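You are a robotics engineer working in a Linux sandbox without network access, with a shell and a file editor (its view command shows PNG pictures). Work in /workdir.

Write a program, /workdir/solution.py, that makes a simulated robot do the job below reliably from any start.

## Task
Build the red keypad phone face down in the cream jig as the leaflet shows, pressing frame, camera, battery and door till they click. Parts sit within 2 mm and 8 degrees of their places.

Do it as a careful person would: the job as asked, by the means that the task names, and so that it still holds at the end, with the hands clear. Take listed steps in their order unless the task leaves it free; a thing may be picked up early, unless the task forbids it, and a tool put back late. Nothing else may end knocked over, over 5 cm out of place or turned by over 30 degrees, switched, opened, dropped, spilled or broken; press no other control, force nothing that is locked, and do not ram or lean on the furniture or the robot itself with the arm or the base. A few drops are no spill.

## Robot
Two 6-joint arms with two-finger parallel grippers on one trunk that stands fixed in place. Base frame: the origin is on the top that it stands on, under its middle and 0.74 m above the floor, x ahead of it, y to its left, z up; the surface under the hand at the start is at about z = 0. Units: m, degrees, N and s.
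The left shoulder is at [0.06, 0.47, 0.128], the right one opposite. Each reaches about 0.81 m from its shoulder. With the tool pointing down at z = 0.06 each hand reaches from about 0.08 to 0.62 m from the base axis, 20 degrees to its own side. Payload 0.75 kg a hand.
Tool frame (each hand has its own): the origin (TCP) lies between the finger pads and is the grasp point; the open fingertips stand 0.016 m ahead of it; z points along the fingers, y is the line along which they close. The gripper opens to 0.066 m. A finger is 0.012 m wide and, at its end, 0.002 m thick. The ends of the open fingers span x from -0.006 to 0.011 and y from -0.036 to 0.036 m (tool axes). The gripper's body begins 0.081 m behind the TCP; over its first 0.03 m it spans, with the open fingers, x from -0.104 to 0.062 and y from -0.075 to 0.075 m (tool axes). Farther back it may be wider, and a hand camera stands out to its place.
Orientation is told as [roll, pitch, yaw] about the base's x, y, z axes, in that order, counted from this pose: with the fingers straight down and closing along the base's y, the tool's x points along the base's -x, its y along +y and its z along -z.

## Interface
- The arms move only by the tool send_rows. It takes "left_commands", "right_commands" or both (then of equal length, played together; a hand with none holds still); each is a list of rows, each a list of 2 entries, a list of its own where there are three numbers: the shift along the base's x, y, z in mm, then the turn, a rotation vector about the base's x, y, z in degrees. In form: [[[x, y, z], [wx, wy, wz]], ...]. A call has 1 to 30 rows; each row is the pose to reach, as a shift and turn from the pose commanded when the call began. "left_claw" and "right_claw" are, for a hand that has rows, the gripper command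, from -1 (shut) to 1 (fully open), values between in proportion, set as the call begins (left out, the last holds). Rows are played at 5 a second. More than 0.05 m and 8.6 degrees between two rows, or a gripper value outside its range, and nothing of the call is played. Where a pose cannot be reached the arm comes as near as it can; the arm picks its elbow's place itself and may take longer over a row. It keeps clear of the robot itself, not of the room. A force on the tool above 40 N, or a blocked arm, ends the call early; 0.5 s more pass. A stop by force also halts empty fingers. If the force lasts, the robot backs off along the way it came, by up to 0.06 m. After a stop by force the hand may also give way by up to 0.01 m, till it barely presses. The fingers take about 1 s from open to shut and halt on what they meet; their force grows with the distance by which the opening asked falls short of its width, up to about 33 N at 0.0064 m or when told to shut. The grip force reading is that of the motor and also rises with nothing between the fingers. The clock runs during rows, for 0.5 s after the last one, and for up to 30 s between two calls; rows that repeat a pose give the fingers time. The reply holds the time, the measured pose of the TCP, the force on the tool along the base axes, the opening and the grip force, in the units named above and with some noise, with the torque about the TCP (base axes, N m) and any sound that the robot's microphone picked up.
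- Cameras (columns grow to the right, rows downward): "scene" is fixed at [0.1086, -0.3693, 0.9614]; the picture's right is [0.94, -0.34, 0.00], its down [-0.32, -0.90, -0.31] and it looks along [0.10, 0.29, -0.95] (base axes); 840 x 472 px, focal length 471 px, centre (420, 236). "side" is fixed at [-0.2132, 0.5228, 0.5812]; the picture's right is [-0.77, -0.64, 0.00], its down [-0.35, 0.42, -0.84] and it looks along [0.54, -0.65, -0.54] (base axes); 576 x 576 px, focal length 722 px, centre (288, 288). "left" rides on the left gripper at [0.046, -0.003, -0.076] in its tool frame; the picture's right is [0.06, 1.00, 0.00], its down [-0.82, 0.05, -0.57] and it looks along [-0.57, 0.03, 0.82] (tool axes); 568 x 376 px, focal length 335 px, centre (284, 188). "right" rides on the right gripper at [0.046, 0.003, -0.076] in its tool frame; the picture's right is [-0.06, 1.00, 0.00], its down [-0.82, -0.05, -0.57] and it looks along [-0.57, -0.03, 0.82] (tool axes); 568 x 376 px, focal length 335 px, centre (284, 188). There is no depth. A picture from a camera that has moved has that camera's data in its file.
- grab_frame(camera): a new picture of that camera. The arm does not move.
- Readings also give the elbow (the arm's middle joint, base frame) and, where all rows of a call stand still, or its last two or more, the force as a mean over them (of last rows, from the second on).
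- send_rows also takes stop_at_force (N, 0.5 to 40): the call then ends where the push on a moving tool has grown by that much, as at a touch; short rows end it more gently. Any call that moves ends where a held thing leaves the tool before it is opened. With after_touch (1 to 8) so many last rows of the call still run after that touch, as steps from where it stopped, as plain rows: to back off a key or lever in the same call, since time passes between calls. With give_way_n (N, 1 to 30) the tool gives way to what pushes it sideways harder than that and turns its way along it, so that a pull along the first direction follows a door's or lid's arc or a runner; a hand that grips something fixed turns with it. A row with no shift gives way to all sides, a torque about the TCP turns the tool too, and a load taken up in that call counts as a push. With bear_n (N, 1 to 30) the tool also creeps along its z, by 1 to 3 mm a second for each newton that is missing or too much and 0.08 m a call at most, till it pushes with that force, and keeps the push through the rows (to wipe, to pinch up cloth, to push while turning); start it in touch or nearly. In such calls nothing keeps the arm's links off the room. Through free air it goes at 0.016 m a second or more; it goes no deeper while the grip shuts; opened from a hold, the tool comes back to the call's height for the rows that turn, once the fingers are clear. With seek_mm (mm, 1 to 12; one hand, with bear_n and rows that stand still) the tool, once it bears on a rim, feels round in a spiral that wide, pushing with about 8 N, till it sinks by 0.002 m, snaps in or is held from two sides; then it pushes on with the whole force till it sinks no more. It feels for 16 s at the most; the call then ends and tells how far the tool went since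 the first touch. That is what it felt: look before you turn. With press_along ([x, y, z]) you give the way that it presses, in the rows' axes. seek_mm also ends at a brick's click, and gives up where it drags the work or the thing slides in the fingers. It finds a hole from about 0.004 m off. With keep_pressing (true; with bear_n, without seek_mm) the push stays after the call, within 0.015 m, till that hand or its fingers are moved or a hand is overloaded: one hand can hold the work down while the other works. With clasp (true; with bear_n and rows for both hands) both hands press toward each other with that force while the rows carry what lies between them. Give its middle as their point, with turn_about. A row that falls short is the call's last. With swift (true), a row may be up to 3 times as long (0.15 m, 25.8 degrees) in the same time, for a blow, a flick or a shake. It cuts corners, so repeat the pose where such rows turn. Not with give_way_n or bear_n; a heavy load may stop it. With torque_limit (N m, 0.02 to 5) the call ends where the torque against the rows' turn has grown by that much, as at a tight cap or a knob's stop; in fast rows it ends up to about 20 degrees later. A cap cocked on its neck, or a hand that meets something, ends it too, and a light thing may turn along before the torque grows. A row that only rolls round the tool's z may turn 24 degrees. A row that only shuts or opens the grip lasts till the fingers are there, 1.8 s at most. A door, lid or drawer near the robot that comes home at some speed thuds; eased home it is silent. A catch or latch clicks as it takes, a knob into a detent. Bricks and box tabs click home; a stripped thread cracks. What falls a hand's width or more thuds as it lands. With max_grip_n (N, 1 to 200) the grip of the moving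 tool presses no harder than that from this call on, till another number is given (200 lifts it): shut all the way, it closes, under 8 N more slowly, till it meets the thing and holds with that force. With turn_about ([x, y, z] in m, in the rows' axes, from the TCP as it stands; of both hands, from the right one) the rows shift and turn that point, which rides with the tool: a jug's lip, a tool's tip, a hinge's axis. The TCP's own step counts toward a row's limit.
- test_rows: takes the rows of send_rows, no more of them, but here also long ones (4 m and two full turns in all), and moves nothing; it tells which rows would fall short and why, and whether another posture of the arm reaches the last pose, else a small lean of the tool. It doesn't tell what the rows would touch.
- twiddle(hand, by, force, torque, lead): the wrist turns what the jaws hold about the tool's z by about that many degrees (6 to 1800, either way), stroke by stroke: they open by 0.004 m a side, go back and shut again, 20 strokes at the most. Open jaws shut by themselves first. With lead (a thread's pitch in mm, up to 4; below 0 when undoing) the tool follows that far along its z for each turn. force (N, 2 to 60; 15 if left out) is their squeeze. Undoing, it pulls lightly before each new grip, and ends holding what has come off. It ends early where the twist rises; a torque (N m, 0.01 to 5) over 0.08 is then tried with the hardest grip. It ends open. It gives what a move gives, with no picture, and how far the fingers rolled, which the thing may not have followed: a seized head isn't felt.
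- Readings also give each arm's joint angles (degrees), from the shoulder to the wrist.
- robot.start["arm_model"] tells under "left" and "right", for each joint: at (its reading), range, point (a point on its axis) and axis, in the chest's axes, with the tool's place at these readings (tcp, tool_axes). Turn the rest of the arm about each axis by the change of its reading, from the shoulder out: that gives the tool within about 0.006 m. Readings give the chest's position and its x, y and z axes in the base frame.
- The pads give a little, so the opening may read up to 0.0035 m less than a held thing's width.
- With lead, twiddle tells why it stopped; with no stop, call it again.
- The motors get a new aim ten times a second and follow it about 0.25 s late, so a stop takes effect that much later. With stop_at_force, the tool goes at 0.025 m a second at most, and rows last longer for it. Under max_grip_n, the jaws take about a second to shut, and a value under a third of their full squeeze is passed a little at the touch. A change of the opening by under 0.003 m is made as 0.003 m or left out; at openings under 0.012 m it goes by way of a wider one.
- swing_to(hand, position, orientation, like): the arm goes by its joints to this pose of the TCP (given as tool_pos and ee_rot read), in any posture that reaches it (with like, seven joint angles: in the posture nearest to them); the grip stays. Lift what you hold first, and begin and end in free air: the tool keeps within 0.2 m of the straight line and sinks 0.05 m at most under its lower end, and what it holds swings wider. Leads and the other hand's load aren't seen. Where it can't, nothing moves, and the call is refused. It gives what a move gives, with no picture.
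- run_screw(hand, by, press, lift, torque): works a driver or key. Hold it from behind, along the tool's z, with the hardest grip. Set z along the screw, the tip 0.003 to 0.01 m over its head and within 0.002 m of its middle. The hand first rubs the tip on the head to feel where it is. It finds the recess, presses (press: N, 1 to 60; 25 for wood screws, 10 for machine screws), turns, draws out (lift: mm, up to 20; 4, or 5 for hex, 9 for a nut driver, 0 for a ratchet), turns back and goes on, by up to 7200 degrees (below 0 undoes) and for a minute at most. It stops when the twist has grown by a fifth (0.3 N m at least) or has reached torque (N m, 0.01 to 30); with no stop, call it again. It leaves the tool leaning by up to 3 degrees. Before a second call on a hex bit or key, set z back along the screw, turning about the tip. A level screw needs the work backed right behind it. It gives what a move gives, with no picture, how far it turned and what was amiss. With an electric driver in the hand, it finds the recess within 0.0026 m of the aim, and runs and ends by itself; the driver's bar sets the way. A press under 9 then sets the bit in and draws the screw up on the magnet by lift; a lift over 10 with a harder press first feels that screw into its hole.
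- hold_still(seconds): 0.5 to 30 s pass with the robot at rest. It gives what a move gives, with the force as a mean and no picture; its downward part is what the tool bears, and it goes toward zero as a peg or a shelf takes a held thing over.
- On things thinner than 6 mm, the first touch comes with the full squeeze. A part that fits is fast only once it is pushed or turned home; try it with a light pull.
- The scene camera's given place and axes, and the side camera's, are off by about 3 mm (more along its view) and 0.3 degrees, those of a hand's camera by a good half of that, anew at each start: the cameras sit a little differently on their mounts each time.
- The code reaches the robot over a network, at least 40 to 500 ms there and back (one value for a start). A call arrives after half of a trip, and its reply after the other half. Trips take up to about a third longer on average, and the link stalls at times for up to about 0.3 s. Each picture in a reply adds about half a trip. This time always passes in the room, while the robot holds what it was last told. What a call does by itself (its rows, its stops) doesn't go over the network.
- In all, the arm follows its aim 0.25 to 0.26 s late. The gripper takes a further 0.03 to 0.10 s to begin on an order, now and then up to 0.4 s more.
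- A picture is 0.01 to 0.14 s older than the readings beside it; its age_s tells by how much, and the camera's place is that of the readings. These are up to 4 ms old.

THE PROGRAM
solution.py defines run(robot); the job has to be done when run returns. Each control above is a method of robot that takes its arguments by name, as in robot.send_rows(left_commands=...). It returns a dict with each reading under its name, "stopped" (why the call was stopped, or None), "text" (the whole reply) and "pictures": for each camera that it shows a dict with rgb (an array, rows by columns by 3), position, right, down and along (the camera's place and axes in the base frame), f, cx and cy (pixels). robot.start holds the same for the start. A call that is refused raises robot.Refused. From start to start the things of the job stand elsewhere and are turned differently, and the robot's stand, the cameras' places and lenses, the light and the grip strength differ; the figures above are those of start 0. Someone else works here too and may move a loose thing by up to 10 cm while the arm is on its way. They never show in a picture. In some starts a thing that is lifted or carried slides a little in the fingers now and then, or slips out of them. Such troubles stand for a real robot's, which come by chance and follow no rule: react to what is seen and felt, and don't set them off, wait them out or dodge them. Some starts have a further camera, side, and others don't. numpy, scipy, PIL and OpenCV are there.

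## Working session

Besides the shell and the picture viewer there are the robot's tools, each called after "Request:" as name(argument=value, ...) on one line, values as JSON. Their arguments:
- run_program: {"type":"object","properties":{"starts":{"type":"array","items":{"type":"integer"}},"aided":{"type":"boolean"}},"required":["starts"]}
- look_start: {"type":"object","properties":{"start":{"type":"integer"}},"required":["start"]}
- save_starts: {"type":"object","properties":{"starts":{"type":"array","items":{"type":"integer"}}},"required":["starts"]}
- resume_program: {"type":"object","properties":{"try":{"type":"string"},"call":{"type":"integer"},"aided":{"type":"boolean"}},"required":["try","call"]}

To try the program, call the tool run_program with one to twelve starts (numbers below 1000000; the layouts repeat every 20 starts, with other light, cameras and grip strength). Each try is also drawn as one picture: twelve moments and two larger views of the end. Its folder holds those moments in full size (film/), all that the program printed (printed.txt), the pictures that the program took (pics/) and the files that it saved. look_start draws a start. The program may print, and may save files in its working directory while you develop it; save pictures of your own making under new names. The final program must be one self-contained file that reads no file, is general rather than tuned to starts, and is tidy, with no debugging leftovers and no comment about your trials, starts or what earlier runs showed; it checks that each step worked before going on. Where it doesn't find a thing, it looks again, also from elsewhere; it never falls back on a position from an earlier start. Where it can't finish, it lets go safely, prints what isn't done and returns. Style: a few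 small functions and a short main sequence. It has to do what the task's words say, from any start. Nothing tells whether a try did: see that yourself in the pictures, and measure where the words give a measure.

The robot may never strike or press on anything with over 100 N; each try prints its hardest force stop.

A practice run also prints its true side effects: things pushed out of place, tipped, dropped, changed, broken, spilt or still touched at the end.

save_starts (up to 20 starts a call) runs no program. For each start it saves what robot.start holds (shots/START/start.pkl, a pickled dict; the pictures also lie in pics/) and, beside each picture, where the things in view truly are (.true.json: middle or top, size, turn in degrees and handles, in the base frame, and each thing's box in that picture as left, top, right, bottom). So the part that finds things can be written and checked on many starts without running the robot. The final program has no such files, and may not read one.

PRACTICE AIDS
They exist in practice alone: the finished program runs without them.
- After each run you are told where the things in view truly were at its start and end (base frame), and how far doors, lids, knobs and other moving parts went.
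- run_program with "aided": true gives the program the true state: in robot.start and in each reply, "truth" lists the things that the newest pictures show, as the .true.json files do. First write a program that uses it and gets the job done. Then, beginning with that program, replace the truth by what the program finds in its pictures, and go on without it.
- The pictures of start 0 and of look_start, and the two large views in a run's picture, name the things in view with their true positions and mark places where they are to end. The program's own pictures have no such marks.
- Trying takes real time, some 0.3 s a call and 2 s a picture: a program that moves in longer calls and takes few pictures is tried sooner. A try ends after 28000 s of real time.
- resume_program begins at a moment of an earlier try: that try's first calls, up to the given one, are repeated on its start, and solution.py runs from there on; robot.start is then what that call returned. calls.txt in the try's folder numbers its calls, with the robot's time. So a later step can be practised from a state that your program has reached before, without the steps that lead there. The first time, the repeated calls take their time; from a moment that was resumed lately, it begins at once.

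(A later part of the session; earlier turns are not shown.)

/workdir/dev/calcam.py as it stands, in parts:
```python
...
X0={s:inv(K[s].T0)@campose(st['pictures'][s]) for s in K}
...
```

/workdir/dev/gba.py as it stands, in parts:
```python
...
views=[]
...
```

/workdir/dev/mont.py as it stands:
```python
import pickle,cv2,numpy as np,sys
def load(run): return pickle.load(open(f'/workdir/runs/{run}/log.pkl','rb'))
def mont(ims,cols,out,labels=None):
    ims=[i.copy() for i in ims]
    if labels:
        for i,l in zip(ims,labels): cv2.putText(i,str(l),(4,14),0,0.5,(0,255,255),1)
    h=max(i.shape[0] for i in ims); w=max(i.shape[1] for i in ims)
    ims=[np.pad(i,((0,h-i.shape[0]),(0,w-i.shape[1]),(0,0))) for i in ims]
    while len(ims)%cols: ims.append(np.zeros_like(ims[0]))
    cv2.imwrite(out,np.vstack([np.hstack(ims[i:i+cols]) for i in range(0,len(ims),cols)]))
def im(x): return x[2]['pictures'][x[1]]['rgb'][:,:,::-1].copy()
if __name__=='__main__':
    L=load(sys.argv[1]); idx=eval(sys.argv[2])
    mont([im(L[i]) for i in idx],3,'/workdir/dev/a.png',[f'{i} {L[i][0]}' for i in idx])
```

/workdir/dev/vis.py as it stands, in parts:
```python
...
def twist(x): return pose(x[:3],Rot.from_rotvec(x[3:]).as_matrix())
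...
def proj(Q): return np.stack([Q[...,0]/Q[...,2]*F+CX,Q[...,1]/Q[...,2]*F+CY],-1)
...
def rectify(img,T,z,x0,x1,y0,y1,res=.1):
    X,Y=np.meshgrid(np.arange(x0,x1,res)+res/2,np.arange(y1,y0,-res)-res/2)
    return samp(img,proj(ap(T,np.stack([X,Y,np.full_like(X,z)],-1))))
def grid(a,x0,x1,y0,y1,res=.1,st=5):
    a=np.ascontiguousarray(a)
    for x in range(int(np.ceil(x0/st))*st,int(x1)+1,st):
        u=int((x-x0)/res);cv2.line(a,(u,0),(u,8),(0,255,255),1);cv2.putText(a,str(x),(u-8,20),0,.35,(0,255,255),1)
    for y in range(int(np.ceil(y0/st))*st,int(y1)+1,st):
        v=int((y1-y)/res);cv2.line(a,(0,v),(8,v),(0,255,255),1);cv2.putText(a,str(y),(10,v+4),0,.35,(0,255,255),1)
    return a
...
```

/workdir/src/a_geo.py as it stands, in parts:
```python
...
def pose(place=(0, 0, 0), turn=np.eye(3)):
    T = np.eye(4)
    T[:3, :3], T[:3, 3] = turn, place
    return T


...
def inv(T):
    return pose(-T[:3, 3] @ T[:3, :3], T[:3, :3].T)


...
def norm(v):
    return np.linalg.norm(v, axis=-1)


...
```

```bash
cd /workdir; cat dev/vis.py; cat dev/calcam.py; cat dev/top.py; python -c "
import pickle
s=pickle.load(open('shots/0/start.pkl','rb'))
print(s.keys()); print(s['arm_model']); print({k:{a:(b if a!='rgb' else b.shape) for a,b in v.items()} for k,v in s['pictures'].items()})
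"
```

```text
import pickle,cv2,numpy as np,sys
from scipy.spatial.transform import Rotation as Rot
from mont import *
R0=np.diag([-1.,1.,-1.])
def pose(p=(0,0,0),R=np.eye(3)):
    T=np.eye(4);T[:3,:3]=R;T[:3,3]=p;return T
def rz(a): return Rot.from_euler('z',a,degrees=True).as_matrix()
def inv(T): return np.linalg.inv(T)
def ap(T,P): return P@T[:3,:3].T+T[:3,3]
def twist(x): return pose(x[:3],Rot.from_rotvec(x[3:]).as_matrix())
def campose(p):
    R=np.stack([p['right'],p['down'],p['along']],1);u,_,v=np.linalg.svd(R)
    return pose(np.array(p['position'])*1000,u@v)
def toolpose(r,side): return pose(np.array(r[side+'_tool_pos'])*1000,Rot.from_euler('xyz',r[side+'_ee_rot'],degrees=True).as_matrix()@R0)
F,CX,CY=334.8,283.5,187.5
def proj(Q): return np.stack([Q[...,0]/Q[...,2]*F+CX,Q[...,1]/Q[...,2]*F+CY],-1)
def seg(a,b,z,step=1.5):
    a,b=np.array(a,float),np.array(b,float);L=np.linalg.norm(b-a);n=max(1,int(round(L/step)))
    t=(np.arange(n)+.5)/n;P=a+(b-a)*t[:,None]
    return np.c_[P,np.full(n,z),np.tile((b-a)/L,(n,1)),np.zeros(n)]
def arc(c,r,z,a0=0,a1=360,step=1.5,n=None):
    n=n or max(2,int(round(np.radians(a1-a0)*r/step)));a=np.radians(a0+(a1-a0)*(np.arange(n)+.5)/n)
    return np.c_[c[0]+r*np.cos(a),c[1]+r*np.sin(a),np.full(n,z),-np.sin(a),np.cos(a),np.zeros(n)]
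def rrect(c,s,z,r=0,step=1.5):
    x0,x1,y0,y1=c[0]-s[0]/2,c[0]+s[0]/2,c[1]-s[1]/2,c[1]+s[1]/2;q=max(r,.6)
    o=[seg((x0+q,y0),(x1-q,y0),z,step),seg((x1,y0+q),(x1,y1-q),z,step),seg((x1-q,y1),(x0+q,y1),z,step),seg((x0,y1-q),(x0,y0+q),z,step)]
    if r>=2: o+=[arc((x1-r,y0+r),r,z,270,360),arc((x1-r,y1-r),r,z,0,90),arc((x0+r,y1-r),r,z,90,180),arc((x0+r,y0+r),r,z,180,270)]
    return np.vstack(o)
def prep(rgb): return np.sqrt(cv2.GaussianBlur(rgb.astype('f4'),(0,0),0.6)/255+.02)
def fmask(side):
    m=np.zeros((376,568),'u1')
    a=np.array([[0,185],[175,100],[182,135],[105,376],[0,376]]);b=np.array([[568,165],[404,114],[394,148],[478,376],[568,376]])
    for q in (a,b):
        q=q.copy()
        if side=='right': q[:,0]=572-q[:,0]
        cv2.fillPoly(m,[q],1)
    return cv2.dilate(m,np.ones((9,9),'u1'))
def samp(I,uv): return cv2.remap(I,uv[...,0].astype('f4'),uv[...,1].astype('f4'),cv2.INTER_CUBIC,borderMode=cv2.BORDER_REPLICATE)
def edges(I,mask,T,M,rad):
    Q=ap(T,M[:,:3]);uv=proj(Q);t=proj(ap(T,M[:,:3]+.1*M[:,3:6]))-uv;t/=np.linalg.norm(t,axis=1,keepdims=True)
    n=np.c_[-t[:,1],t[:,0]]
    s=np.arange(-rad-1,rad+1.01,.25)
    pr=sum(samp(I,uv[:,None]+n[:,None]*s[None,:,None]+t[:,None]*k) for k in(-1,0,1))/3
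    dg=pr[:,4:]-pr[:,:-4];g=np.linalg.norm(dg,axis=2);s=s[2:-2]
    if M.shape[1]>7:
        w=M[:,7:10];g=np.where(w.any(1)[:,None],np.einsum('nsc,nc->ns',dg,w),g)
    pk=(g[:,1:-1]>=g[:,:-2])&(g[:,1:-1]>g[:,2:])
    sc=g[:,1:-1]*pk*np.exp(-.5*(s[1:-1]/(rad*.7))**2)
    i=sc.argmax(1)+1;r=np.arange(len(M));a,b,c=g[r,i-1],g[r,i],g[r,i+1]
    d=s[i]+.25*np.clip(.5*(a-c)/(a-2*b+c-1e-9),-.5,.5)
    ok=(uv[:,0]>3)&(uv[:,0]<564)&(uv[:,1]>3)&(uv[:,1]<372)&(sc.max(1)>.012)
    ok&=mask[np.clip(uv[:,1].astype(int),0,375),np.clip(uv[:,0].astype(int),0,567)]==0
    return Q,uv,n,d,ok,b
def fit(I,mask,T,M,rads=(8,6,4,3,2,2,1.5,1.5),prior=(1/30,1/30,1/30,3,3,3)):
    for rad in rads:
        Q,uv,n,d,ok,b=edges(I,mask,T,M,rad);ok&=visible(T,M)
        J3=np.c_[n[:,0]*F/Q[:,2],n[:,1]*F/Q[:,2],-(n*(uv-[CX,CY])).sum(1)/Q[:,2]]
        J=np.c_[J3,np.cross(Q-T[:3,3],J3)];x=np.zeros(6)
        for _ in range(6):
            e=d-J@x;w=ok/(1+(e/max(.35,rad*.2))**2)
            x=np.linalg.solve(J.T@(J*w[:,None])+np.diag(prior)**2*10,J.T@(w*d))
        T=pose(T[:3,3]+x[:3],Rot.from_rotvec(x[3:]).as_matrix()@T[:3,:3])
    e=(d-J@x)[ok]
    return T,(np.abs(e)<.7).mean() if len(e) else 0,ok.sum()
def coarse(I,mask,T,M,R=60,rolls=range(-8,9,2)):
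    G=cv2.GaussianBlur(I,(0,0),1.2);gx=cv2.Sobel(G,-1,1,0)/8;gy=cv2.Sobel(G,-1,0,1)/8
    a=(gx*gx-gy*gy).sum(2);b=(2*gx*gy).sum(2);m=np.sqrt((gx*gx+gy*gy).sum(2));k=(1-mask)/(m*(m+.015)+1e-9)
    a=np.pad(cv2.GaussianBlur((a*k).astype('f4'),(0,0),1.2),R+400);b=np.pad(cv2.GaussianBlur((b*k).astype('f4'),(0,0),1.2),R+400);best=(-1e9,)
    for ro in rolls:
      for sc in(.94,.97,1,1.03,1.06):
        T1=T@pose(R=rz(ro));T1[:3,3]*=sc
        uv=proj(ap(T1,M[:,:3]));t=proj(ap(T1,M[:,:3]+.1*M[:,3:6]))-uv;th=np.arctan2(t[:,0],-t[:,1])*2
        S=np.zeros((2*R+1,2*R+1),'f4')
        for (u,v),h in zip(np.round(uv).astype(int)+400,th):
            if 0<=u<568+800 and 0<=v<376+800: S+=a[v:v+2*R+1,u:u+2*R+1]*np.cos(h)+b[v:v+2*R+1,u:u+2*R+1]*np.sin(h)
        if S.max()>best[0]:
            j,i=np.unravel_index(S.argmax(),S.shape);T1[:2,3]+=np.array([i-R,j-R])*T1[2,3]/F;best=(S.max(),T1)
    return best[1]
def rectify(img,T,z,x0,x1,y0,y1,res=.1):
    X,Y=np.meshgrid(np.arange(x0,x1,res)+res/2,np.arange(y1,y0,-res)-res/2)
    return samp(img,proj(ap(T,np.stack([X,Y,np.full_like(X,z)],-1))))
def grid(a,x0,x1,y0,y1,res=.1,st=5):
    a=np.ascontiguousarray(a)
    for x in range(int(np.ceil(x0/st))*st,int(x1)+1,st):
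        u=int((x-x0)/res);cv2.line(a,(u,0),(u,8),(0,255,255),1);cv2.putText(a,str(x),(u-8,20),0,.35,(0,255,255),1)
    for y in range(int(np.ceil(y0/st))*st,int(y1)+1,st):
        v=int((y1-y)/res);cv2.line(a,(0,v),(8,v),(0,255,255),1);cv2.putText(a,str(y),(10,v+4),0,.35,(0,255,255),1)
    return a
def gam(a,g): return ((a.astype('f4')/255)**g*255).astype('u1')
def draw(img,T,M,k=1,col=(0,255,0)):
    for u in proj(ap(T,M[:,:3])): cv2.circle(img,tuple(np.round(((u+.5)*k-.5)*16).astype(int).tolist()),10,col,-1,cv2.LINE_AA,4)
    return img
def truth(x,n):
    t=[t for t in x[2]['truth'] if t['name']==n][0];c=np.array(t['centre'])*1000;c[2]=t['foot_top_z'][0]*1000
    return pose(c,rz(t['yaw']))
def flag(M,k,w=(0,0,0)): return np.c_[M,np.full(len(M),k),np.tile(np.array(w)/(np.linalg.norm(w)+1e-9),(len(M),1))]
def visible(T,M):
    if M.shape[1]<7: return np.ones(len(M),bool)
    c=inv(T)[:3,3];nr=np.c_[M[:,4],-M[:,3]];v=c-M[:,:3];f=(nr*v[:,:2]).sum(1)/np.linalg.norm(v,axis=1)
    return (M[:,6]==0)|((M[:,6]==1)&(f<-.02))|((M[:,6]==2)&(f>.15))
def ba(views,Ts,fn,par,free,rads=(3,2,2,1.5,1.5,1.2),verbose=True):
    """views: list of (I,mask); Ts: poses cam<-obj"""
    par=dict(par);Ts=list(Ts);n=len(Ts);m=len(free)
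    for rad in rads:
        M=fn(par);D=[]
        for k in free:
            q=dict(par);q[k]+=1e-3;M2=fn(q)
            if len(M2)!=len(M): q[k]-=2e-3;D.append((M[:,:3]-fn(q)[:,:3])/1e-3)
            else: D.append((M2[:,:3]-M[:,:3])/1e-3)
        D=np.array(D).reshape(m,len(M),3);rows=[]
        for (I,mask),T in zip(views,Ts):
            Q,uv,nn,d,ok,b=edges(I,mask,T,M,rad);ok&=visible(T,M)
            J3=np.c_[nn[:,0]*F/Q[:,2],nn[:,1]*F/Q[:,2],-(nn*(uv-[CX,CY])).sum(1)/Q[:,2]]
            rows.append((np.c_[J3,np.cross(Q-T[:3,3],J3),np.einsum('knj,nj->nk',D,J3@T[:3,:3])][ok],d[ok]))
        x=np.zeros(6*n+m)
        for _ in range(8):
            H=np.eye(6*n+m)*1e-3;H[6*n:,6*n:]+=np.eye(m)*.3;g=np.zeros(6*n+m);es=[]
            for i,(J,d) in enumerate(rows):
                ix=np.r_[6*i:6*i+6,6*n:6*n+m];e=d-J@x[ix];w=1/(1+(e/max(.3,rad*.2))**2);es.append(e)
                H[np.ix_(ix,ix)]+=J.T@(J*w[:,None]);g[ix]+=J.T@(w*d)
            x=np.linalg.solve(H,g)
        Ts=[pose(T[:3,3]+x[6*i:6*i+3],Rot.from_rotvec(x[6*i+3:6*i+6]).as_matrix()@T[:3,:3]) for i,T in enumerate(Ts)]
        for k,v in zip(free,x[6*n:]): par[k]+=v
    sd=np.sqrt(np.diag(np.linalg.inv(H)))[6*n:]*.3
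    if verbose:
        print(' '.join('%s=%.2f(%.2f)'%(k,par[k],s) for k,s in zip(free,sd)))
        print('med',[round(float(np.median(abs(e))),2) if len(e) else None for e in es])
    return Ts,par
from vis import *
import kin
np.set_printoptions(precision=2,suppress=True,linewidth=200)
st=pickle.load(open('/workdir/shots/0/start.pkl','rb'))
K={s:kin.Kin(st,s) for s in('left','right')}
X0={s:inv(K[s].T0)@campose(st['pictures'][s]) for s in K}
CAL={'left':np.array([-1.53,-.16,.05,2.85,.95,3.09,-1.62,-.4,2.94,-.12,-.06,-.04]),'right':np.array([-2.34,.17,-.07,6.37,.57,-5.21,-.62,-.72,1.66,.1,-.08,-.05])}
def getq(x):
    s=x[1];return K[s].ik(campose(x[2]['pictures'][s])@inv(X0[s]),np.radians(x[3][s+'_joint angles'])[kin.JX])
def camw(s,q,c): return K[s].fk(q+np.radians(c[:6]))@X0[s]@twist(np.r_[c[6:9],np.radians(c[9:])])
import pickle,sys,numpy as np,cv2
def ortho(p,x0,x1,y0,y1,res,z=0.008):
    xs=np.arange(x1,x0,-res); ys=np.arange(y1,y0,-res)
    X,Y=np.meshgrid(xs,ys,indexing='ij')
    P=np.stack([X,Y,np.full_like(X,z)],-1)-p['position']
    d=P@p['along']
    u=(P@p['right'])/d*p['f']+p['cx']-.5; v=(P@p['down'])/d*p['f']+p['cy']-.5
    return cv2.remap(p['rgb'][:,:,::-1].copy(),u.astype('f4'),v.astype('f4'),cv2.INTER_CUBIC)
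if __name__=='__main__':
    ims=[]
    for s in range(20):
        d=pickle.load(open(f'shots/{s}/start.pkl','rb'))
        im=ortho(d['pictures']['scene'],0,0.56,-0.48,0.42,0.002)
        cv2.putText(im,str(s),(10,30),0,1,(0,255,255),2)
        ims.append(im)
    cv2.imwrite('dev/tops.png',np.vstack([np.hstack(ims[i:i+4]) for i in range(0,20,4)]))
dict_keys(['stopped', 'text', 't', 'left_tool_pos', 'left_ee_rot', 'left_wrist_force', 'left_ft_torque', 'left_gripper_width', 'left_grasp_force', 'left_joint angles', 'left_elbow', 'right_tool_pos', 'right_ee_rot', 'right_wrist_force', 'right_ft_torque', 'right_gripper_width', 'right_grasp_force', 'right_joint angles', 'right_elbow', 'chest position', 'chest axes', 'pictures', 'arm_model'])
{'left': {'at': [54.03, 27.15, 0.0, 55.11, 0.06, 99.1, 53.65], 'range': [[-175.0, 175.0], [-104.0, 70.0], [0.0, 0.0], [2.0, 178.0], [-175.0, 175.0], [-105.0, 126.0], [-175.0, 175.0]], 'point': [[0.06, 0.47, -0.048], [0.06, 0.47, 0.0], [0.06, 0.47, 0.0], [0.1715, 0.3163, 0.2398], [0.2879, 0.1559, 0.2667], [0.3461, 0.0757, 0.2802], [0.3446, 0.0777, 0.1755]], 'axis': [[0.0, 0.0, -1.0], [0.8094, 0.5873, 0.0], [0.0, 0.0, 0.0], [0.8094, 0.5873, 0.0], [-0.582, 0.802, -0.1346], [0.8094, 0.5872, -0.001], [0.0148, -0.0187, 0.9997]], 'slides': [False, False, False, False, False, False, False], 'tcp': [0.3432, 0.0794, 0.0805], 'tool_axes': [[-0.9999, 0.0059, 0.0141], [0.0061, 0.9998, 0.0186], [-0.014, 0.0187, -0.9997]]}, 'right': {'at': [29.78, -6.17, 0.0, 95.99, -0.11, 91.28, 30.11], 'range': [[-175.0, 175.0], [-104.0, 70.0], [0.0, 0.0], [2.0, 178.0], [-175.0, 175.0], [-105.0, 126.0], [-175.0, 175.0]], 'point': [[0.06, -0.47, -0.048], [0.06, -0.47, 0.0], [0.06, -0.47, 0.0], [0.0834, -0.4566, 0.3047], [0.257, -0.3573, 0.3054], [0.3438, -0.3076, 0.3057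], [0.3421, -0.3088, 0.201]], 'axis': [[0.0, 0.0, 1.0], [-0.4967, 0.8679, 0.0], [0.0, 0.0, 0.0], [-0.4967, 0.8679, 0.0], [0.8679, 0.4967, 0.0033], [-0.4967, 0.8679, -0.0019], [-0.0155, -0.0111, -0.9998]], 'slides': [False, False, False, False, False, False, False], 'tcp': [0.3407, -0.3098, 0.106], 'tool_axes': [[-0.9999, 0.0067, 0.0147], [0.0065, 0.9999, -0.0112], [-0.0148, -0.0111, -0.9998]]}}
{'scene': {'position': array([ 0.1086, -0.3693,  0.9614]), 'right': array([ 0.9414, -0.3374,  0.    ]), 'down': array([-0.3211, -0.8958, -0.3073]), 'along': array([ 0.1037,  0.2893, -0.9516]), 'f': 471.3, 'cx': 420.0, 'cy': 236.0, 'age_s': 0.077, 'rgb': (472, 840, 3)}, 'right': {'position': array([ 0.2957, -0.3056,  0.3109]), 'right': array([ 0.0648,  0.9978, -0.0132]), 'down': array([ 0.8248, -0.0461,  0.5636]), 'along': array([ 0.5618, -0.0474, -0.826 ]), 'f': 334.8, 'cx': 284.0, 'cy': 188.0, 'age_s': 0.023, 'rgb': (376, 568, 3)}, 'left': {'position': array([0.298 , 0.0755, 0.2851]), 'right': array([-0.0559,  0.9983,  0.0183]), 'down': array([0.8246, 0.0357, 0.5646]), 'along': array([ 0.563 ,  0.0466, -0.8252]), 'f': 334.8, 'cx': 284.0, 'cy': 188.0, 'age_s': 0.025, 'rgb': (376, 568, 3)}, 'side': {'position': array([-0.2132,  0.5228,  0.5812]), 'right': array([-0.7681, -0.6403,  0.    ]), 'down': array([-0.3467,  0.416 , -0.8407]), 'along': array([ 0.5383, -0.6457, -0.5415]), 'f': 722.1, 'cx': 288.0, 'cy': 288.0, 'age_s': 0.067, 'rgb': (576, 576, 3)}}
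```

View /workdir/start0/pics/000_scene.png

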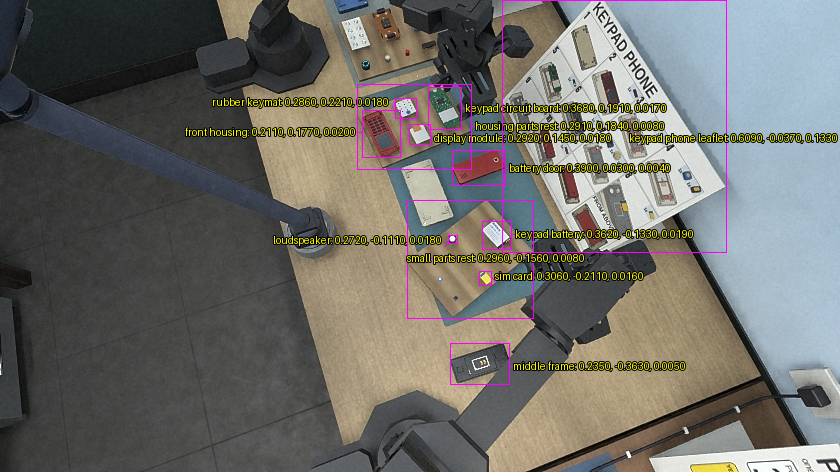

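```bash
cd /workdir/dev; cat > n1.py <<'E'
from gba import *
cal,par,W,CW=pickle.load(open('gba.pkl','rb'))
# list views that see housing / frame with distance and direction
for n in ('front housing','middle frame','jig'):
    print(n)
    for i,((x,ns),C) in enumerate(zip(views,CW)):
        if n not in ns: continue
        T=inv(C)@W[n];c=inv(T)[:3,3];uv=proj(T[:3,3])
        if T[2,3]>0 and 0<uv[0]<568 and -30<uv[1]<400 and np.linalg.norm(c)<190: print('  ',i,x[0],x[1],c.round(0),uv.round(0))
E
python n1.py
```

```text
front housing
   0 front housing left [ -3.  -1. 152.] [287. 193.]
   1 front housing left [ 32.  -4. 123.] [309. 103.]
   2 front housing left [ -3.  -3. 123.] [292. 194.]
   3 front housing left [-37.  -1. 122.] [271. 287.]
   4 front housing left [-72.  -5. 105.] [284. 185.]
   5 front housing left [  4. -68. 107.] [268. 183.]
   12 rubber keymat left [-43.  76. 119.] [ 59. 267.]
   13 rubber keymat left [-107.   73.   98.] [ 85. 224.]
   14 display module left [ 34.  76. 119.] [85. 56.]
   15 display module left [-31.  74.  97.] [36. 35.]
   42 h left [-80.  -8. 121.] [291. 180.]
   43 bl t0 1 left [-81.  -4. 119.] [282. 184.]
   44 h left [ -7.  -2. 148.] [287. 207.]
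   45 h left [-129.   -6.   86.] [280. 162.]
   46 h left [-63. -63. 133.] [266. 190.]
   47 h left [ -0. -76. 123.] [252. 178.]
   48 h left [   2. -123.   85.] [253. 164.]
   49 h left [-70.  53. 129.] [300. 170.]
   50 h left [-14.  80. 119.] [298. 161.]
   51 h left [-11. 127.  83.] [285. 147.]
   52 h left [ 50.  75. 108.] [290.  89.]
   53 h left [ 49.  75. 126.] [290.  55.]
middle frame
   22 middle frame right [ -1.  -2. 162.] [249. 196.]
   23 middle frame right [ 35.  -2. 131.] [264. 287.]
   24 middle frame right [ -0.  -3. 131.] [250. 197.]
   25 middle frame right [-36.  -4. 131.] [235. 106.]
   26 middle frame right [ 75.  -3. 110.] [278. 200.]
   27 middle frame right [  5.  75. 104.] [271. 166.]
   103 middle frame right [142.   1. 107.] [218. 237.]
   104 middle frame right [118.  25. 129.] [189. 318.]
   105 middle frame right [112.  14. 128.] [177. 337.]
   106 middle frame right [113.  10. 149.] [182. 310.]
jig
   16 jig left [-23.   4. 177.] [275. 202.]
   17 jig left [-99.  -1. 113.] [273. 194.]
   18 jig left [  0. -86. 113.] [252. 185.]
   19 jig left [-125.   -3.   92.] [262. 267.]
   54 jig left [-49.  -2. 152.] [282. 211.]
   55 jig left [-94.  -7. 116.] [282. 220.]
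   56 jig left [-154.   -5.   61.] [263. 209.]
   57 jig left [-184.   -2.   33.] [255. 174.]
   58 jig left [  -2. -145.   61.] [233. 211.]
   59 jig left [-65. -67. 113.] [256. 236.]
   60 jig left [-75.  58. 119.] [295. 200.]
   62 jig left [-75. -38. 127.] [289. 223.]
   63 jig left [-72.  29. 132.] [277. 205.]
   64 jig left [-170.   -7.   75.] [263. 258.]
   65 jig left [-85.  -5.  78.] [281. 151.]
   87 jig right [ 55.   7. 153.] [261. 213.]
   88 jig right [ 99.   1. 113.] [270. 225.]
   89 jig right [161.   2.  60.] [305. 208.]
   90 jig right [   9. -147.   60.] [338. 239.]
   91 jig right [ 70. -63. 116.] [292. 243.]
   92 jig right [ 78.  66. 116.] [259. 192.]
   94 jig right [ 78.  38. 131.] [270. 202.]
   95 jig right [ 79. -28. 120.] [258. 242.]
```

```bash
cd /workdir/dev; cat > n2.py <<'E'
from gba import *
cal,par,W,CW=pickle.load(open('gba.pkl','rb'))
def rect(i,n,z,x0,x1,y0,y1,res=.1,gm=.7):
    a=rectify(im(views[i][0]),inv(CW[i])@W[n],z,x0,x1,y0,y1,res)
    return grid(gam(a,gm),x0,x1,y0,y1,res)
if __name__=='__main__':
    mont([rect(i,'front housing',3.0,-60,60,-27,27,.1) for i in (2,5)],1,'a.png')
E
python n2.py
```

```text
(no output)
```

View /workdir/dev/a.png

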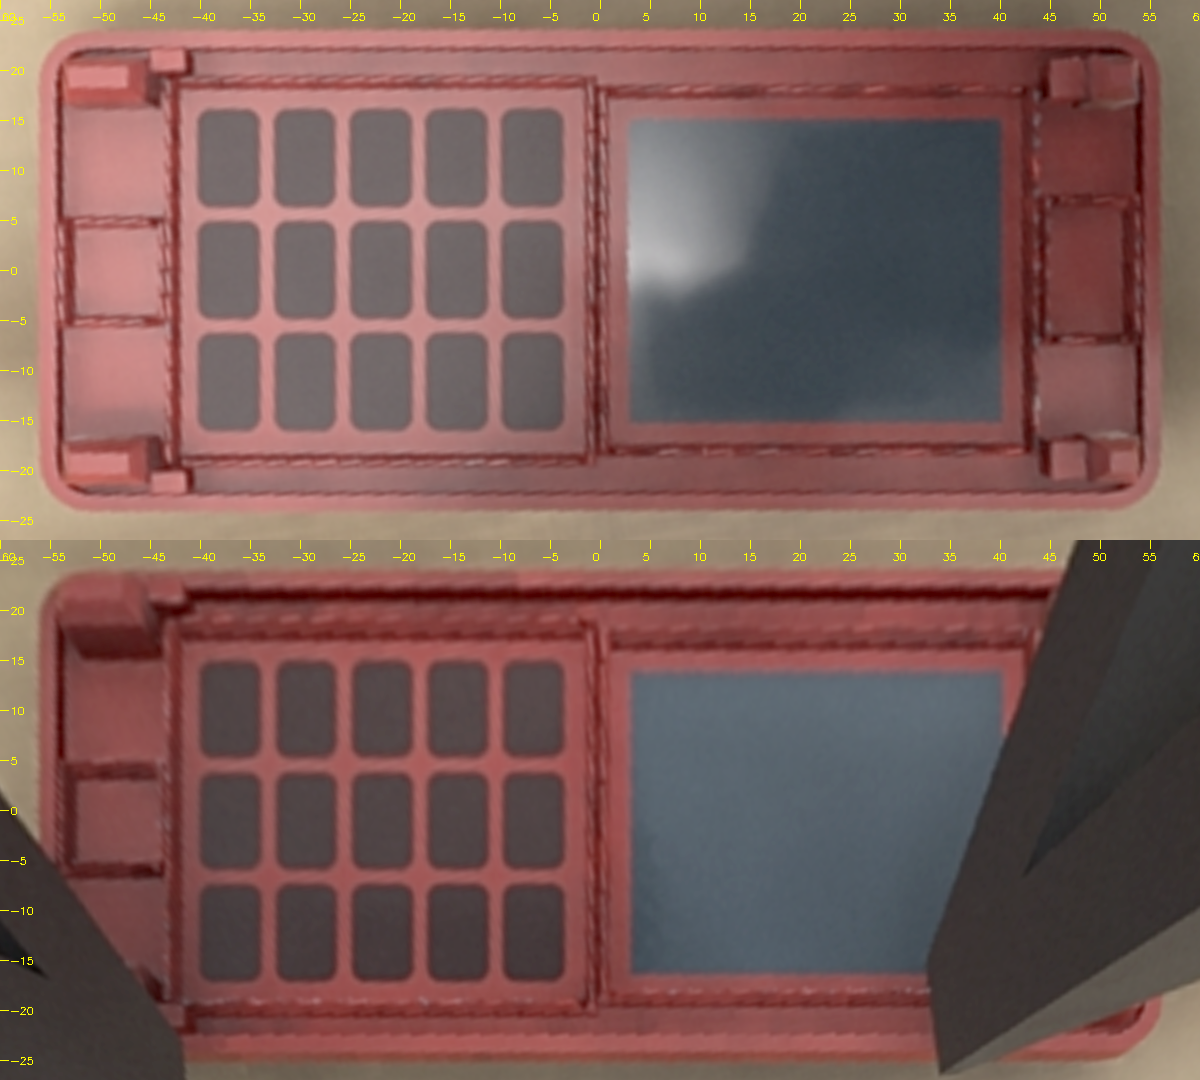

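```bash
cd /workdir/dev; cat > n3.py <<'E'
from n2 import *
def rect2(i,n,z,x0,x1,y0,y1,res=.1):
    a=rectify(im(views[i][0]),inv(CW[i])@W[n],z,x0,x1,y0,y1,res).astype('f4')
    a=np.clip((a-25)/90,0,1)**.8*255
    return grid(a.astype('u1'),x0,x1,y0,y1,res)
mont([rect2(i,'middle frame',5.0,-60,60,-27,27,.1) for i in (24,27)],1,'a.png')
E
python n3.py
```

```text
(no output)
```

View /workdir/dev/a.png

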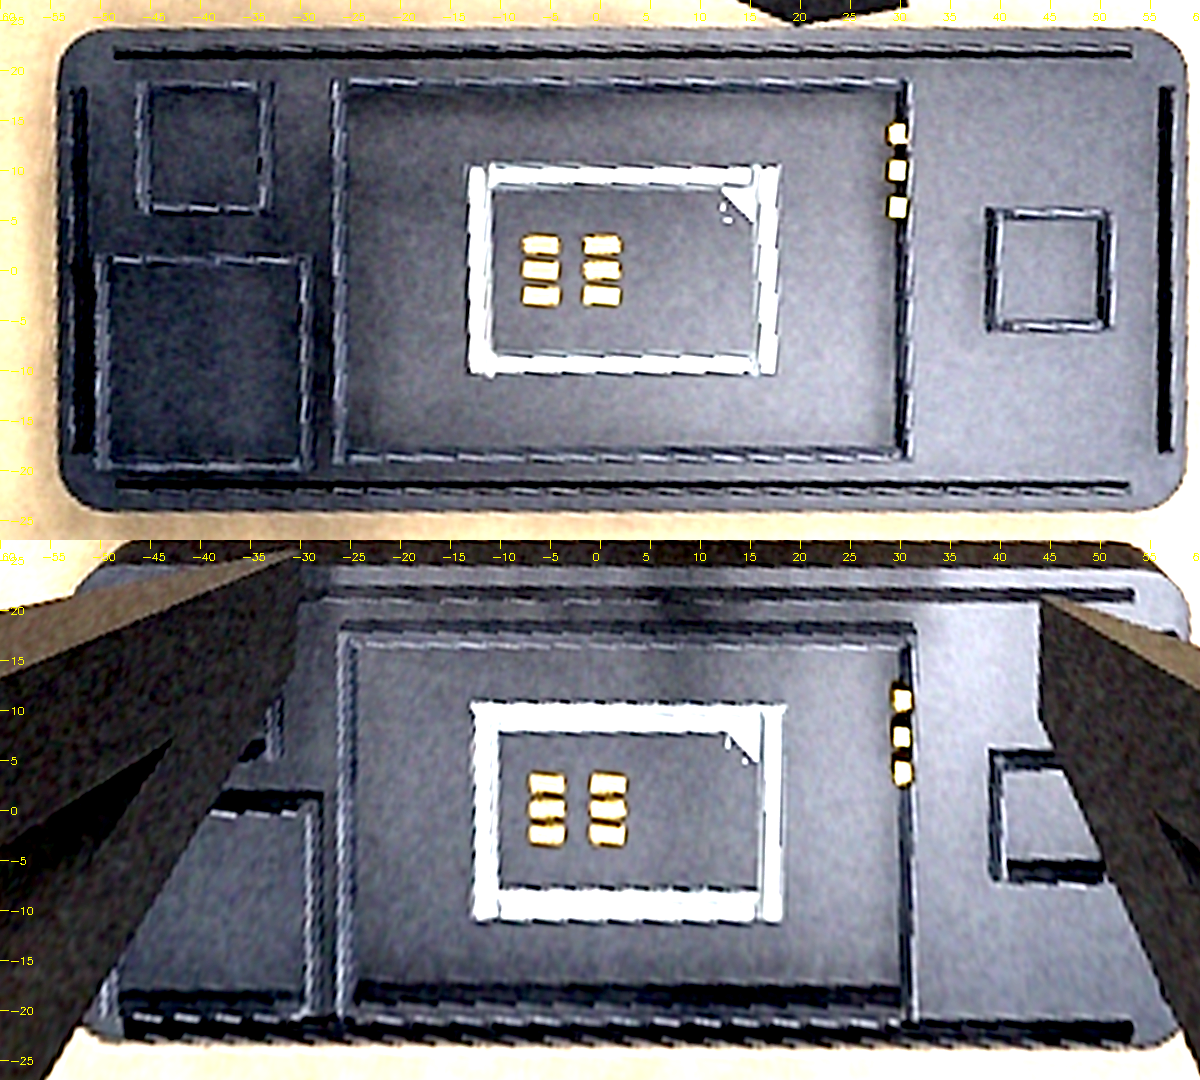

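```bash
cd /workdir/dev; cat > n4.py <<'E'
from gba import *
import json
L=load('009_start0')
for i,x in enumerate(L):
    if x[0]=='claw': print(i,x[1],x[3][x[1]+'_gripper_width'],end='; ')
print()
idx=[i for i,x in enumerate(L) if x[0]=='claw']
mont([gam(im(L[i]),.6) for i in (33,35,37,39)],2,'a.png')
for s in range(20):
    TR={}
    import glob
    for f in glob.glob(f'/workdir/shots/{s}/pics/*.true.json'):
        for t in json.load(open(f))['things']: TR[t['name']]=t
    print(s,' '.join('%s(%d,%d,%d)'%(k,TR[n]['centre'][0]*1000,TR[n]['centre'][1]*1000,TR[n]['yaw']) if n in TR else k+'()' for k,n in (('h','front housing'),('pcb','keypad circuit board'),('fr','middle frame'),('dr','battery door'),('bat','keypad battery'),('spk','loudspeaker'),('lf','keypad phone leaflet'))))
E
python n4.py
```

```text
33 left 0.0659; 34 left 0.0499; 35 left 0.0331; 36 left 0.023; 37 left 0.0129; 38 left 0.0082; 39 left 0.0012; 
0 h(211,177,-85) pcb(368,191,-85) fr(235,-363,177) dr(390,30,2) bat(362,-133,-71) spk(272,-111,-71) lf(609,-37,-88)
1 h(251,195,-91) pcb(409,193,-91) fr(109,86,160) dr(383,28,-61) bat(312,-218,-113) spk(260,-141,-113) lf()
2 h(307,204,-90) pcb(465,206,-90) fr(182,-22,76) dr(367,13,82) bat(298,-199,-65) spk(207,-187,-65) lf(614,46,-90)
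3 h(122,35,-68) pcb(269,94,-68) fr(103,-123,133) dr(436,-49,-118) bat(305,-334,-97) spk(233,-276,-97) lf()
4 h(119,138,-97) pcb(276,119,-97) fr(368,-74,152) dr(174,-37,-96) bat(289,-257,-99) spk(220,-195,-99) lf(602,-70,-94)
5 h(232,215,-89) pcb(390,217,-89) fr(353,44,-89) dr(441,45,-107) bat(381,-213,-107) spk(321,-142,-107) lf()
6 h(121,141,-76) pcb(274,179,-76) fr(302,-76,-108) dr(394,-5,-87) bat(313,-280,-94) spk(238,-225,-94) lf(567,-95,-93)
7 h(168,167,-78) pcb(322,199,-78) fr(343,4,-106) dr(429,21,-89) bat(317,-168,-58) spk(224,-166,-58) lf(587,17,-86)
8 h(233,127,-91) pcb(391,124,-91) fr(348,-65,99) dr(91,-108,-65) bat(303,-330,-100) spk(235,-268,-100) lf(559,13,-91)
9 h(231,213,-81) pcb(387,239,-81) fr(358,38,-76) dr(435,10,-90) bat(258,-147,-57) spk(166,-149,-57) lf(580,-59,-92)
10 h(217,192,-83) pcb(374,210,-83) fr(166,38,37) dr(348,21,-93) bat(378,-175,-89) spk(299,-126,-89) lf(585,8,-93)
11 h(270,159,-92) pcb(428,154,-92) fr(154,-162,123) dr(352,-101,136) bat(427,-262,-92) spk(351,-209,-92) lf(587,36,-90)
12 h(179,114,-92) pcb(337,108,-92) fr(306,-81,-97) dr(378,-86,-88) bat(323,-310,-113) spk(270,-234,-113) lf(542,-166,-91)
13 h(131,231,-89) pcb(289,235,-89) fr(339,-15,-95) dr(426,-10,-88) bat(342,-178,-84) spk(259,-136,-84) lf(579,-48,-88)
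14 h(244,222,-97) pcb(401,202,-97) fr(127,-154,99) dr(364,23,-65) bat(400,-232,-106) spk(339,-162,-106) lf(605,81,-93)
15 h(192,190,-85) pcb(350,203,-85) fr(123,-199,-81) dr(377,17,-13) bat(400,-169,-96) spk(328,-111,-96) lf(603,90,-89)
16 h(249,158,-98) pcb(405,135,-98) fr(357,-20,-99) dr(451,-35,72) bat(392,-308,-123) spk(354,-224,-123) lf()
17 h(138,193,-86) pcb(296,205,-86) fr(156,-145,119) dr(407,-3,105) bat(440,-210,-92) spk(364,-158,-92) lf(590,132,-84)
18 h(277,87,-94) pcb(435,76,-94) fr(104,-97,148) dr(411,-127,-109) bat(403,-290,-93) spk(328,-236,-93) lf(621,-26,-92)
19 h(212,222,-88) pcb(370,227,-88) fr(125,23,60) dr(362,-40,-129) bat(289,-192,-88) spk(210,-145,-88) lf(564,121,-90)
```

View /workdir/dev/a.png

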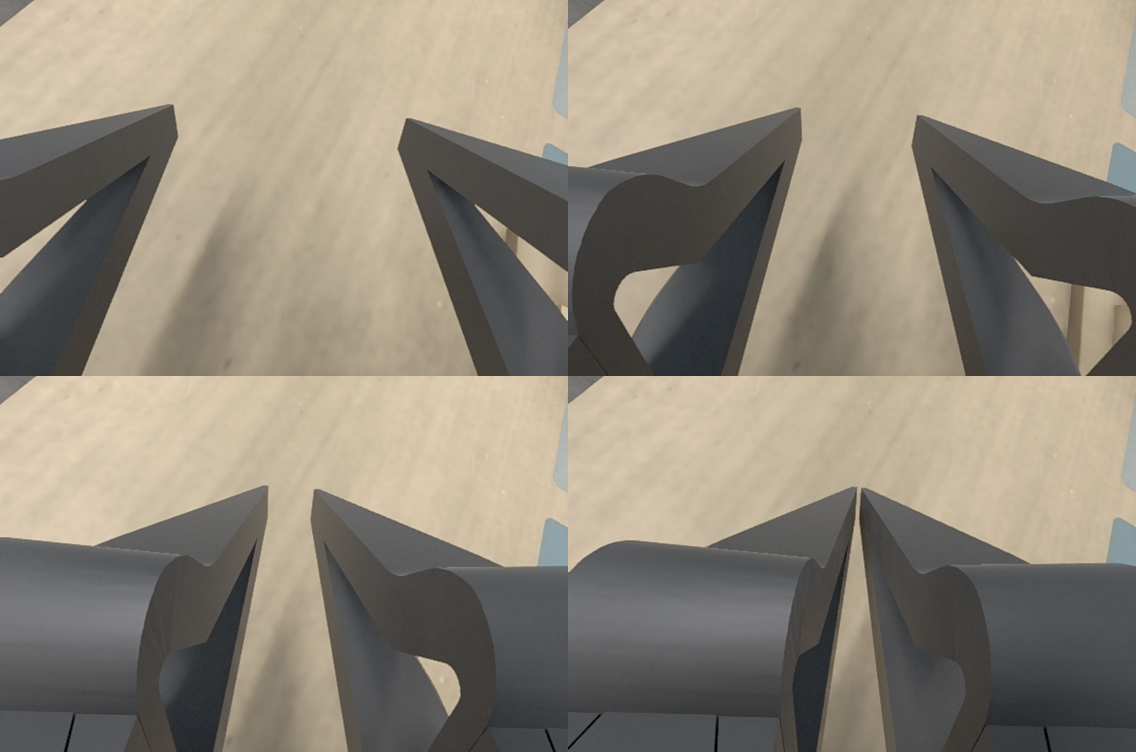

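```bash
cd /workdir/dev; cat > n5.py <<'E'
from gba import *
cal,par,W,CW=pickle.load(open('gba.pkl','rb'))
def side(i,n,y,x0,x1,z0,z1,res=.1):
    T=inv(CW[i])@W[n]@pose([0,y,0],np.array([[1,0,0],[0,0,-1],[0,1,0.]]))
    return grid(gam(rectify(im(views[i][0]),T,0,x0,x1,z0,z1,res),.6),x0,x1,z0,z1,res,st=2)
mont([side(48,'front housing',-24,-58,0,-4,14,.05),side(51,'front housing',24,0,58,-4,14,.05)],1,'a.png')
import glob
print([ (round(s['pictures']['left']['f'],1),round(s['pictures']['right']['f'],1)) for s in (pickle.load(open(f'/workdir/shots/{k}/start.pkl','rb')) for k in range(20))])
E
python n5.py
```

```text
[(334.8, 334.8), (334.8, 334.8), (334.8, 334.8), (334.8, 334.8), (334.8, 334.8), (334.8, 334.8), (334.8, 334.8), (334.8, 334.8), (334.8, 334.8), (334.8, 334.8), (334.8, 334.8), (334.8, 334.8), (334.8, 334.8), (334.8, 334.8), (334.8, 334.8), (334.8, 334.8), (334.8, 334.8), (334.8, 334.8), (334.8, 334.8), (334.8, 334.8)]
```

View /workdir/dev/a.png

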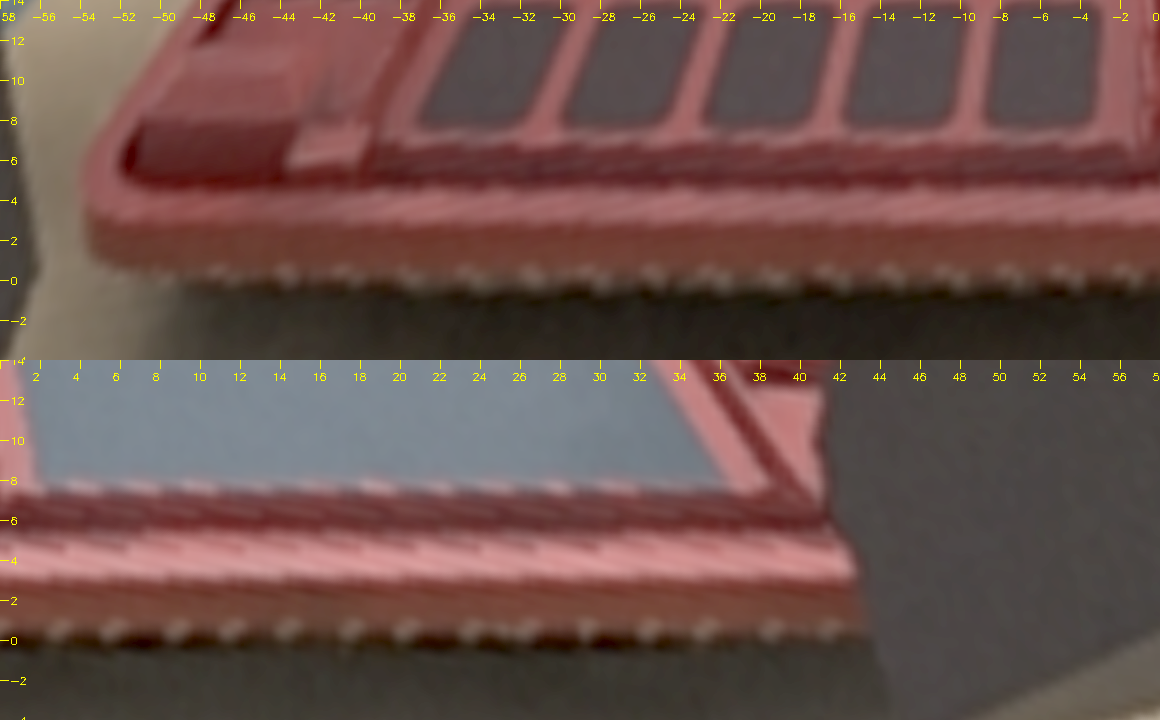

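```bash
cd /workdir/dev; cat > n6.py <<'E'
from gba import *
from scipy.optimize import least_squares
cal,par,W,CW=pickle.load(open('gba.pkl','rb'))
print(cal)
L=load('009_start0')
X={s:X0[s]@twist(np.r_[cal[s][6:9],np.radians(cal[s][9:])]) for s in cal}
print(X0['left'].round(3)); print(X0['right'].round(3))
# hand-picked pixels on the left finger: (opening,u,v)
def tri(obs,sg=-1):
    f=lambda p:np.concatenate([proj(ap(inv(X['left']),np.array([p[0],sg*(p[1]+w/2),p[2]])))-(u,v) for w,u,v in obs])
    r=least_squares(f,[0,0,0]);return r.x,r.fun
print('A',tri([(65.9,173,104),(33.1,232,108),(12.9,267,110),(1.2,288,111)]))
print('B',tri([(65.9,177,137),(33.1,233,141),(12.9,268,142)]))
print('C',tri([(65.9,82,376),(33.1,175,376),(12.9,229,376),(1.2,262,376)]))
print('Ar',tri([(65.9,407,118),(33.1,349,115),(12.9,315,113),(1.2,293,112)],1))
print('Br',tri([(65.9,398,149),(33.1,344,146),(12.9,311,144)],1))
print('Cr',tri([(65.9,476,376),(33.1,398,376),(12.9,342,376),(1.2,312,376)],1))
ims=[cv2.resize(gam(im(L[i]),.6)[y0:y0+70,x0:x0+110],None,fx=5,fy=5,interpolation=cv2.INTER_CUBIC) for i,x0,y0 in((33,110,90),(33,370,100))]
mont(ims,2,'a.png')
E
python n6.py
```

```text
{'left': array([-1.51,  0.07, -0.14,  2.83,  1.08,  2.96, -1.62, -0.2 ,  2.43, -0.08, -0.  ,  0.  ]), 'right': array([-2.72,  0.03,  0.15,  6.56,  1.  , -5.21,  0.4 , -1.73, -0.42, -0.33, -0.24, -0.19])}
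[[  0.06  -0.82  -0.57  46.35]
 [  1.     0.05   0.04  -2.75]
 [  0.    -0.57   0.82 -76.02]
 [  0.     0.     0.     1.  ]]
[[ -0.06  -0.82  -0.57  46.25]
 [  1.    -0.05  -0.03   3.04]
 [  0.    -0.57   0.82 -76.27]
 [  0.     0.     0.     1.  ]]
A (array([ 8.01,  0.25, 16.44]), array([ 0.1 ,  0.29, -0.36, -0.25,  0.35, -0.13, -0.09,  0.09]))
B (array([-1.11, -0.28, 14.2 ]), array([-0.13,  0.25,  0.34, -0.59, -0.21,  0.34]))
C (array([-19.26,   3.76, -43.86]), array([ 0.39, -3.27, -0.88, -0.39,  0.77,  1.36, -0.29,  2.36]))
Ar (array([ 8.41,  0.06, 15.26]), array([-0.19,  0.4 ,  0.66,  0.01, -0.88, -0.09,  0.41, -0.32]))
Br (array([-1.69,  0.27, 15.73]), array([-0.08, -0.04,  0.23, -0.05, -0.14,  0.09]))
Cr (array([-20.92,   4.81, -41.95]), array([ 1.37,  3.07, -3.31,  0.42,  1.05, -1.23,  0.89, -2.2 ]))
```

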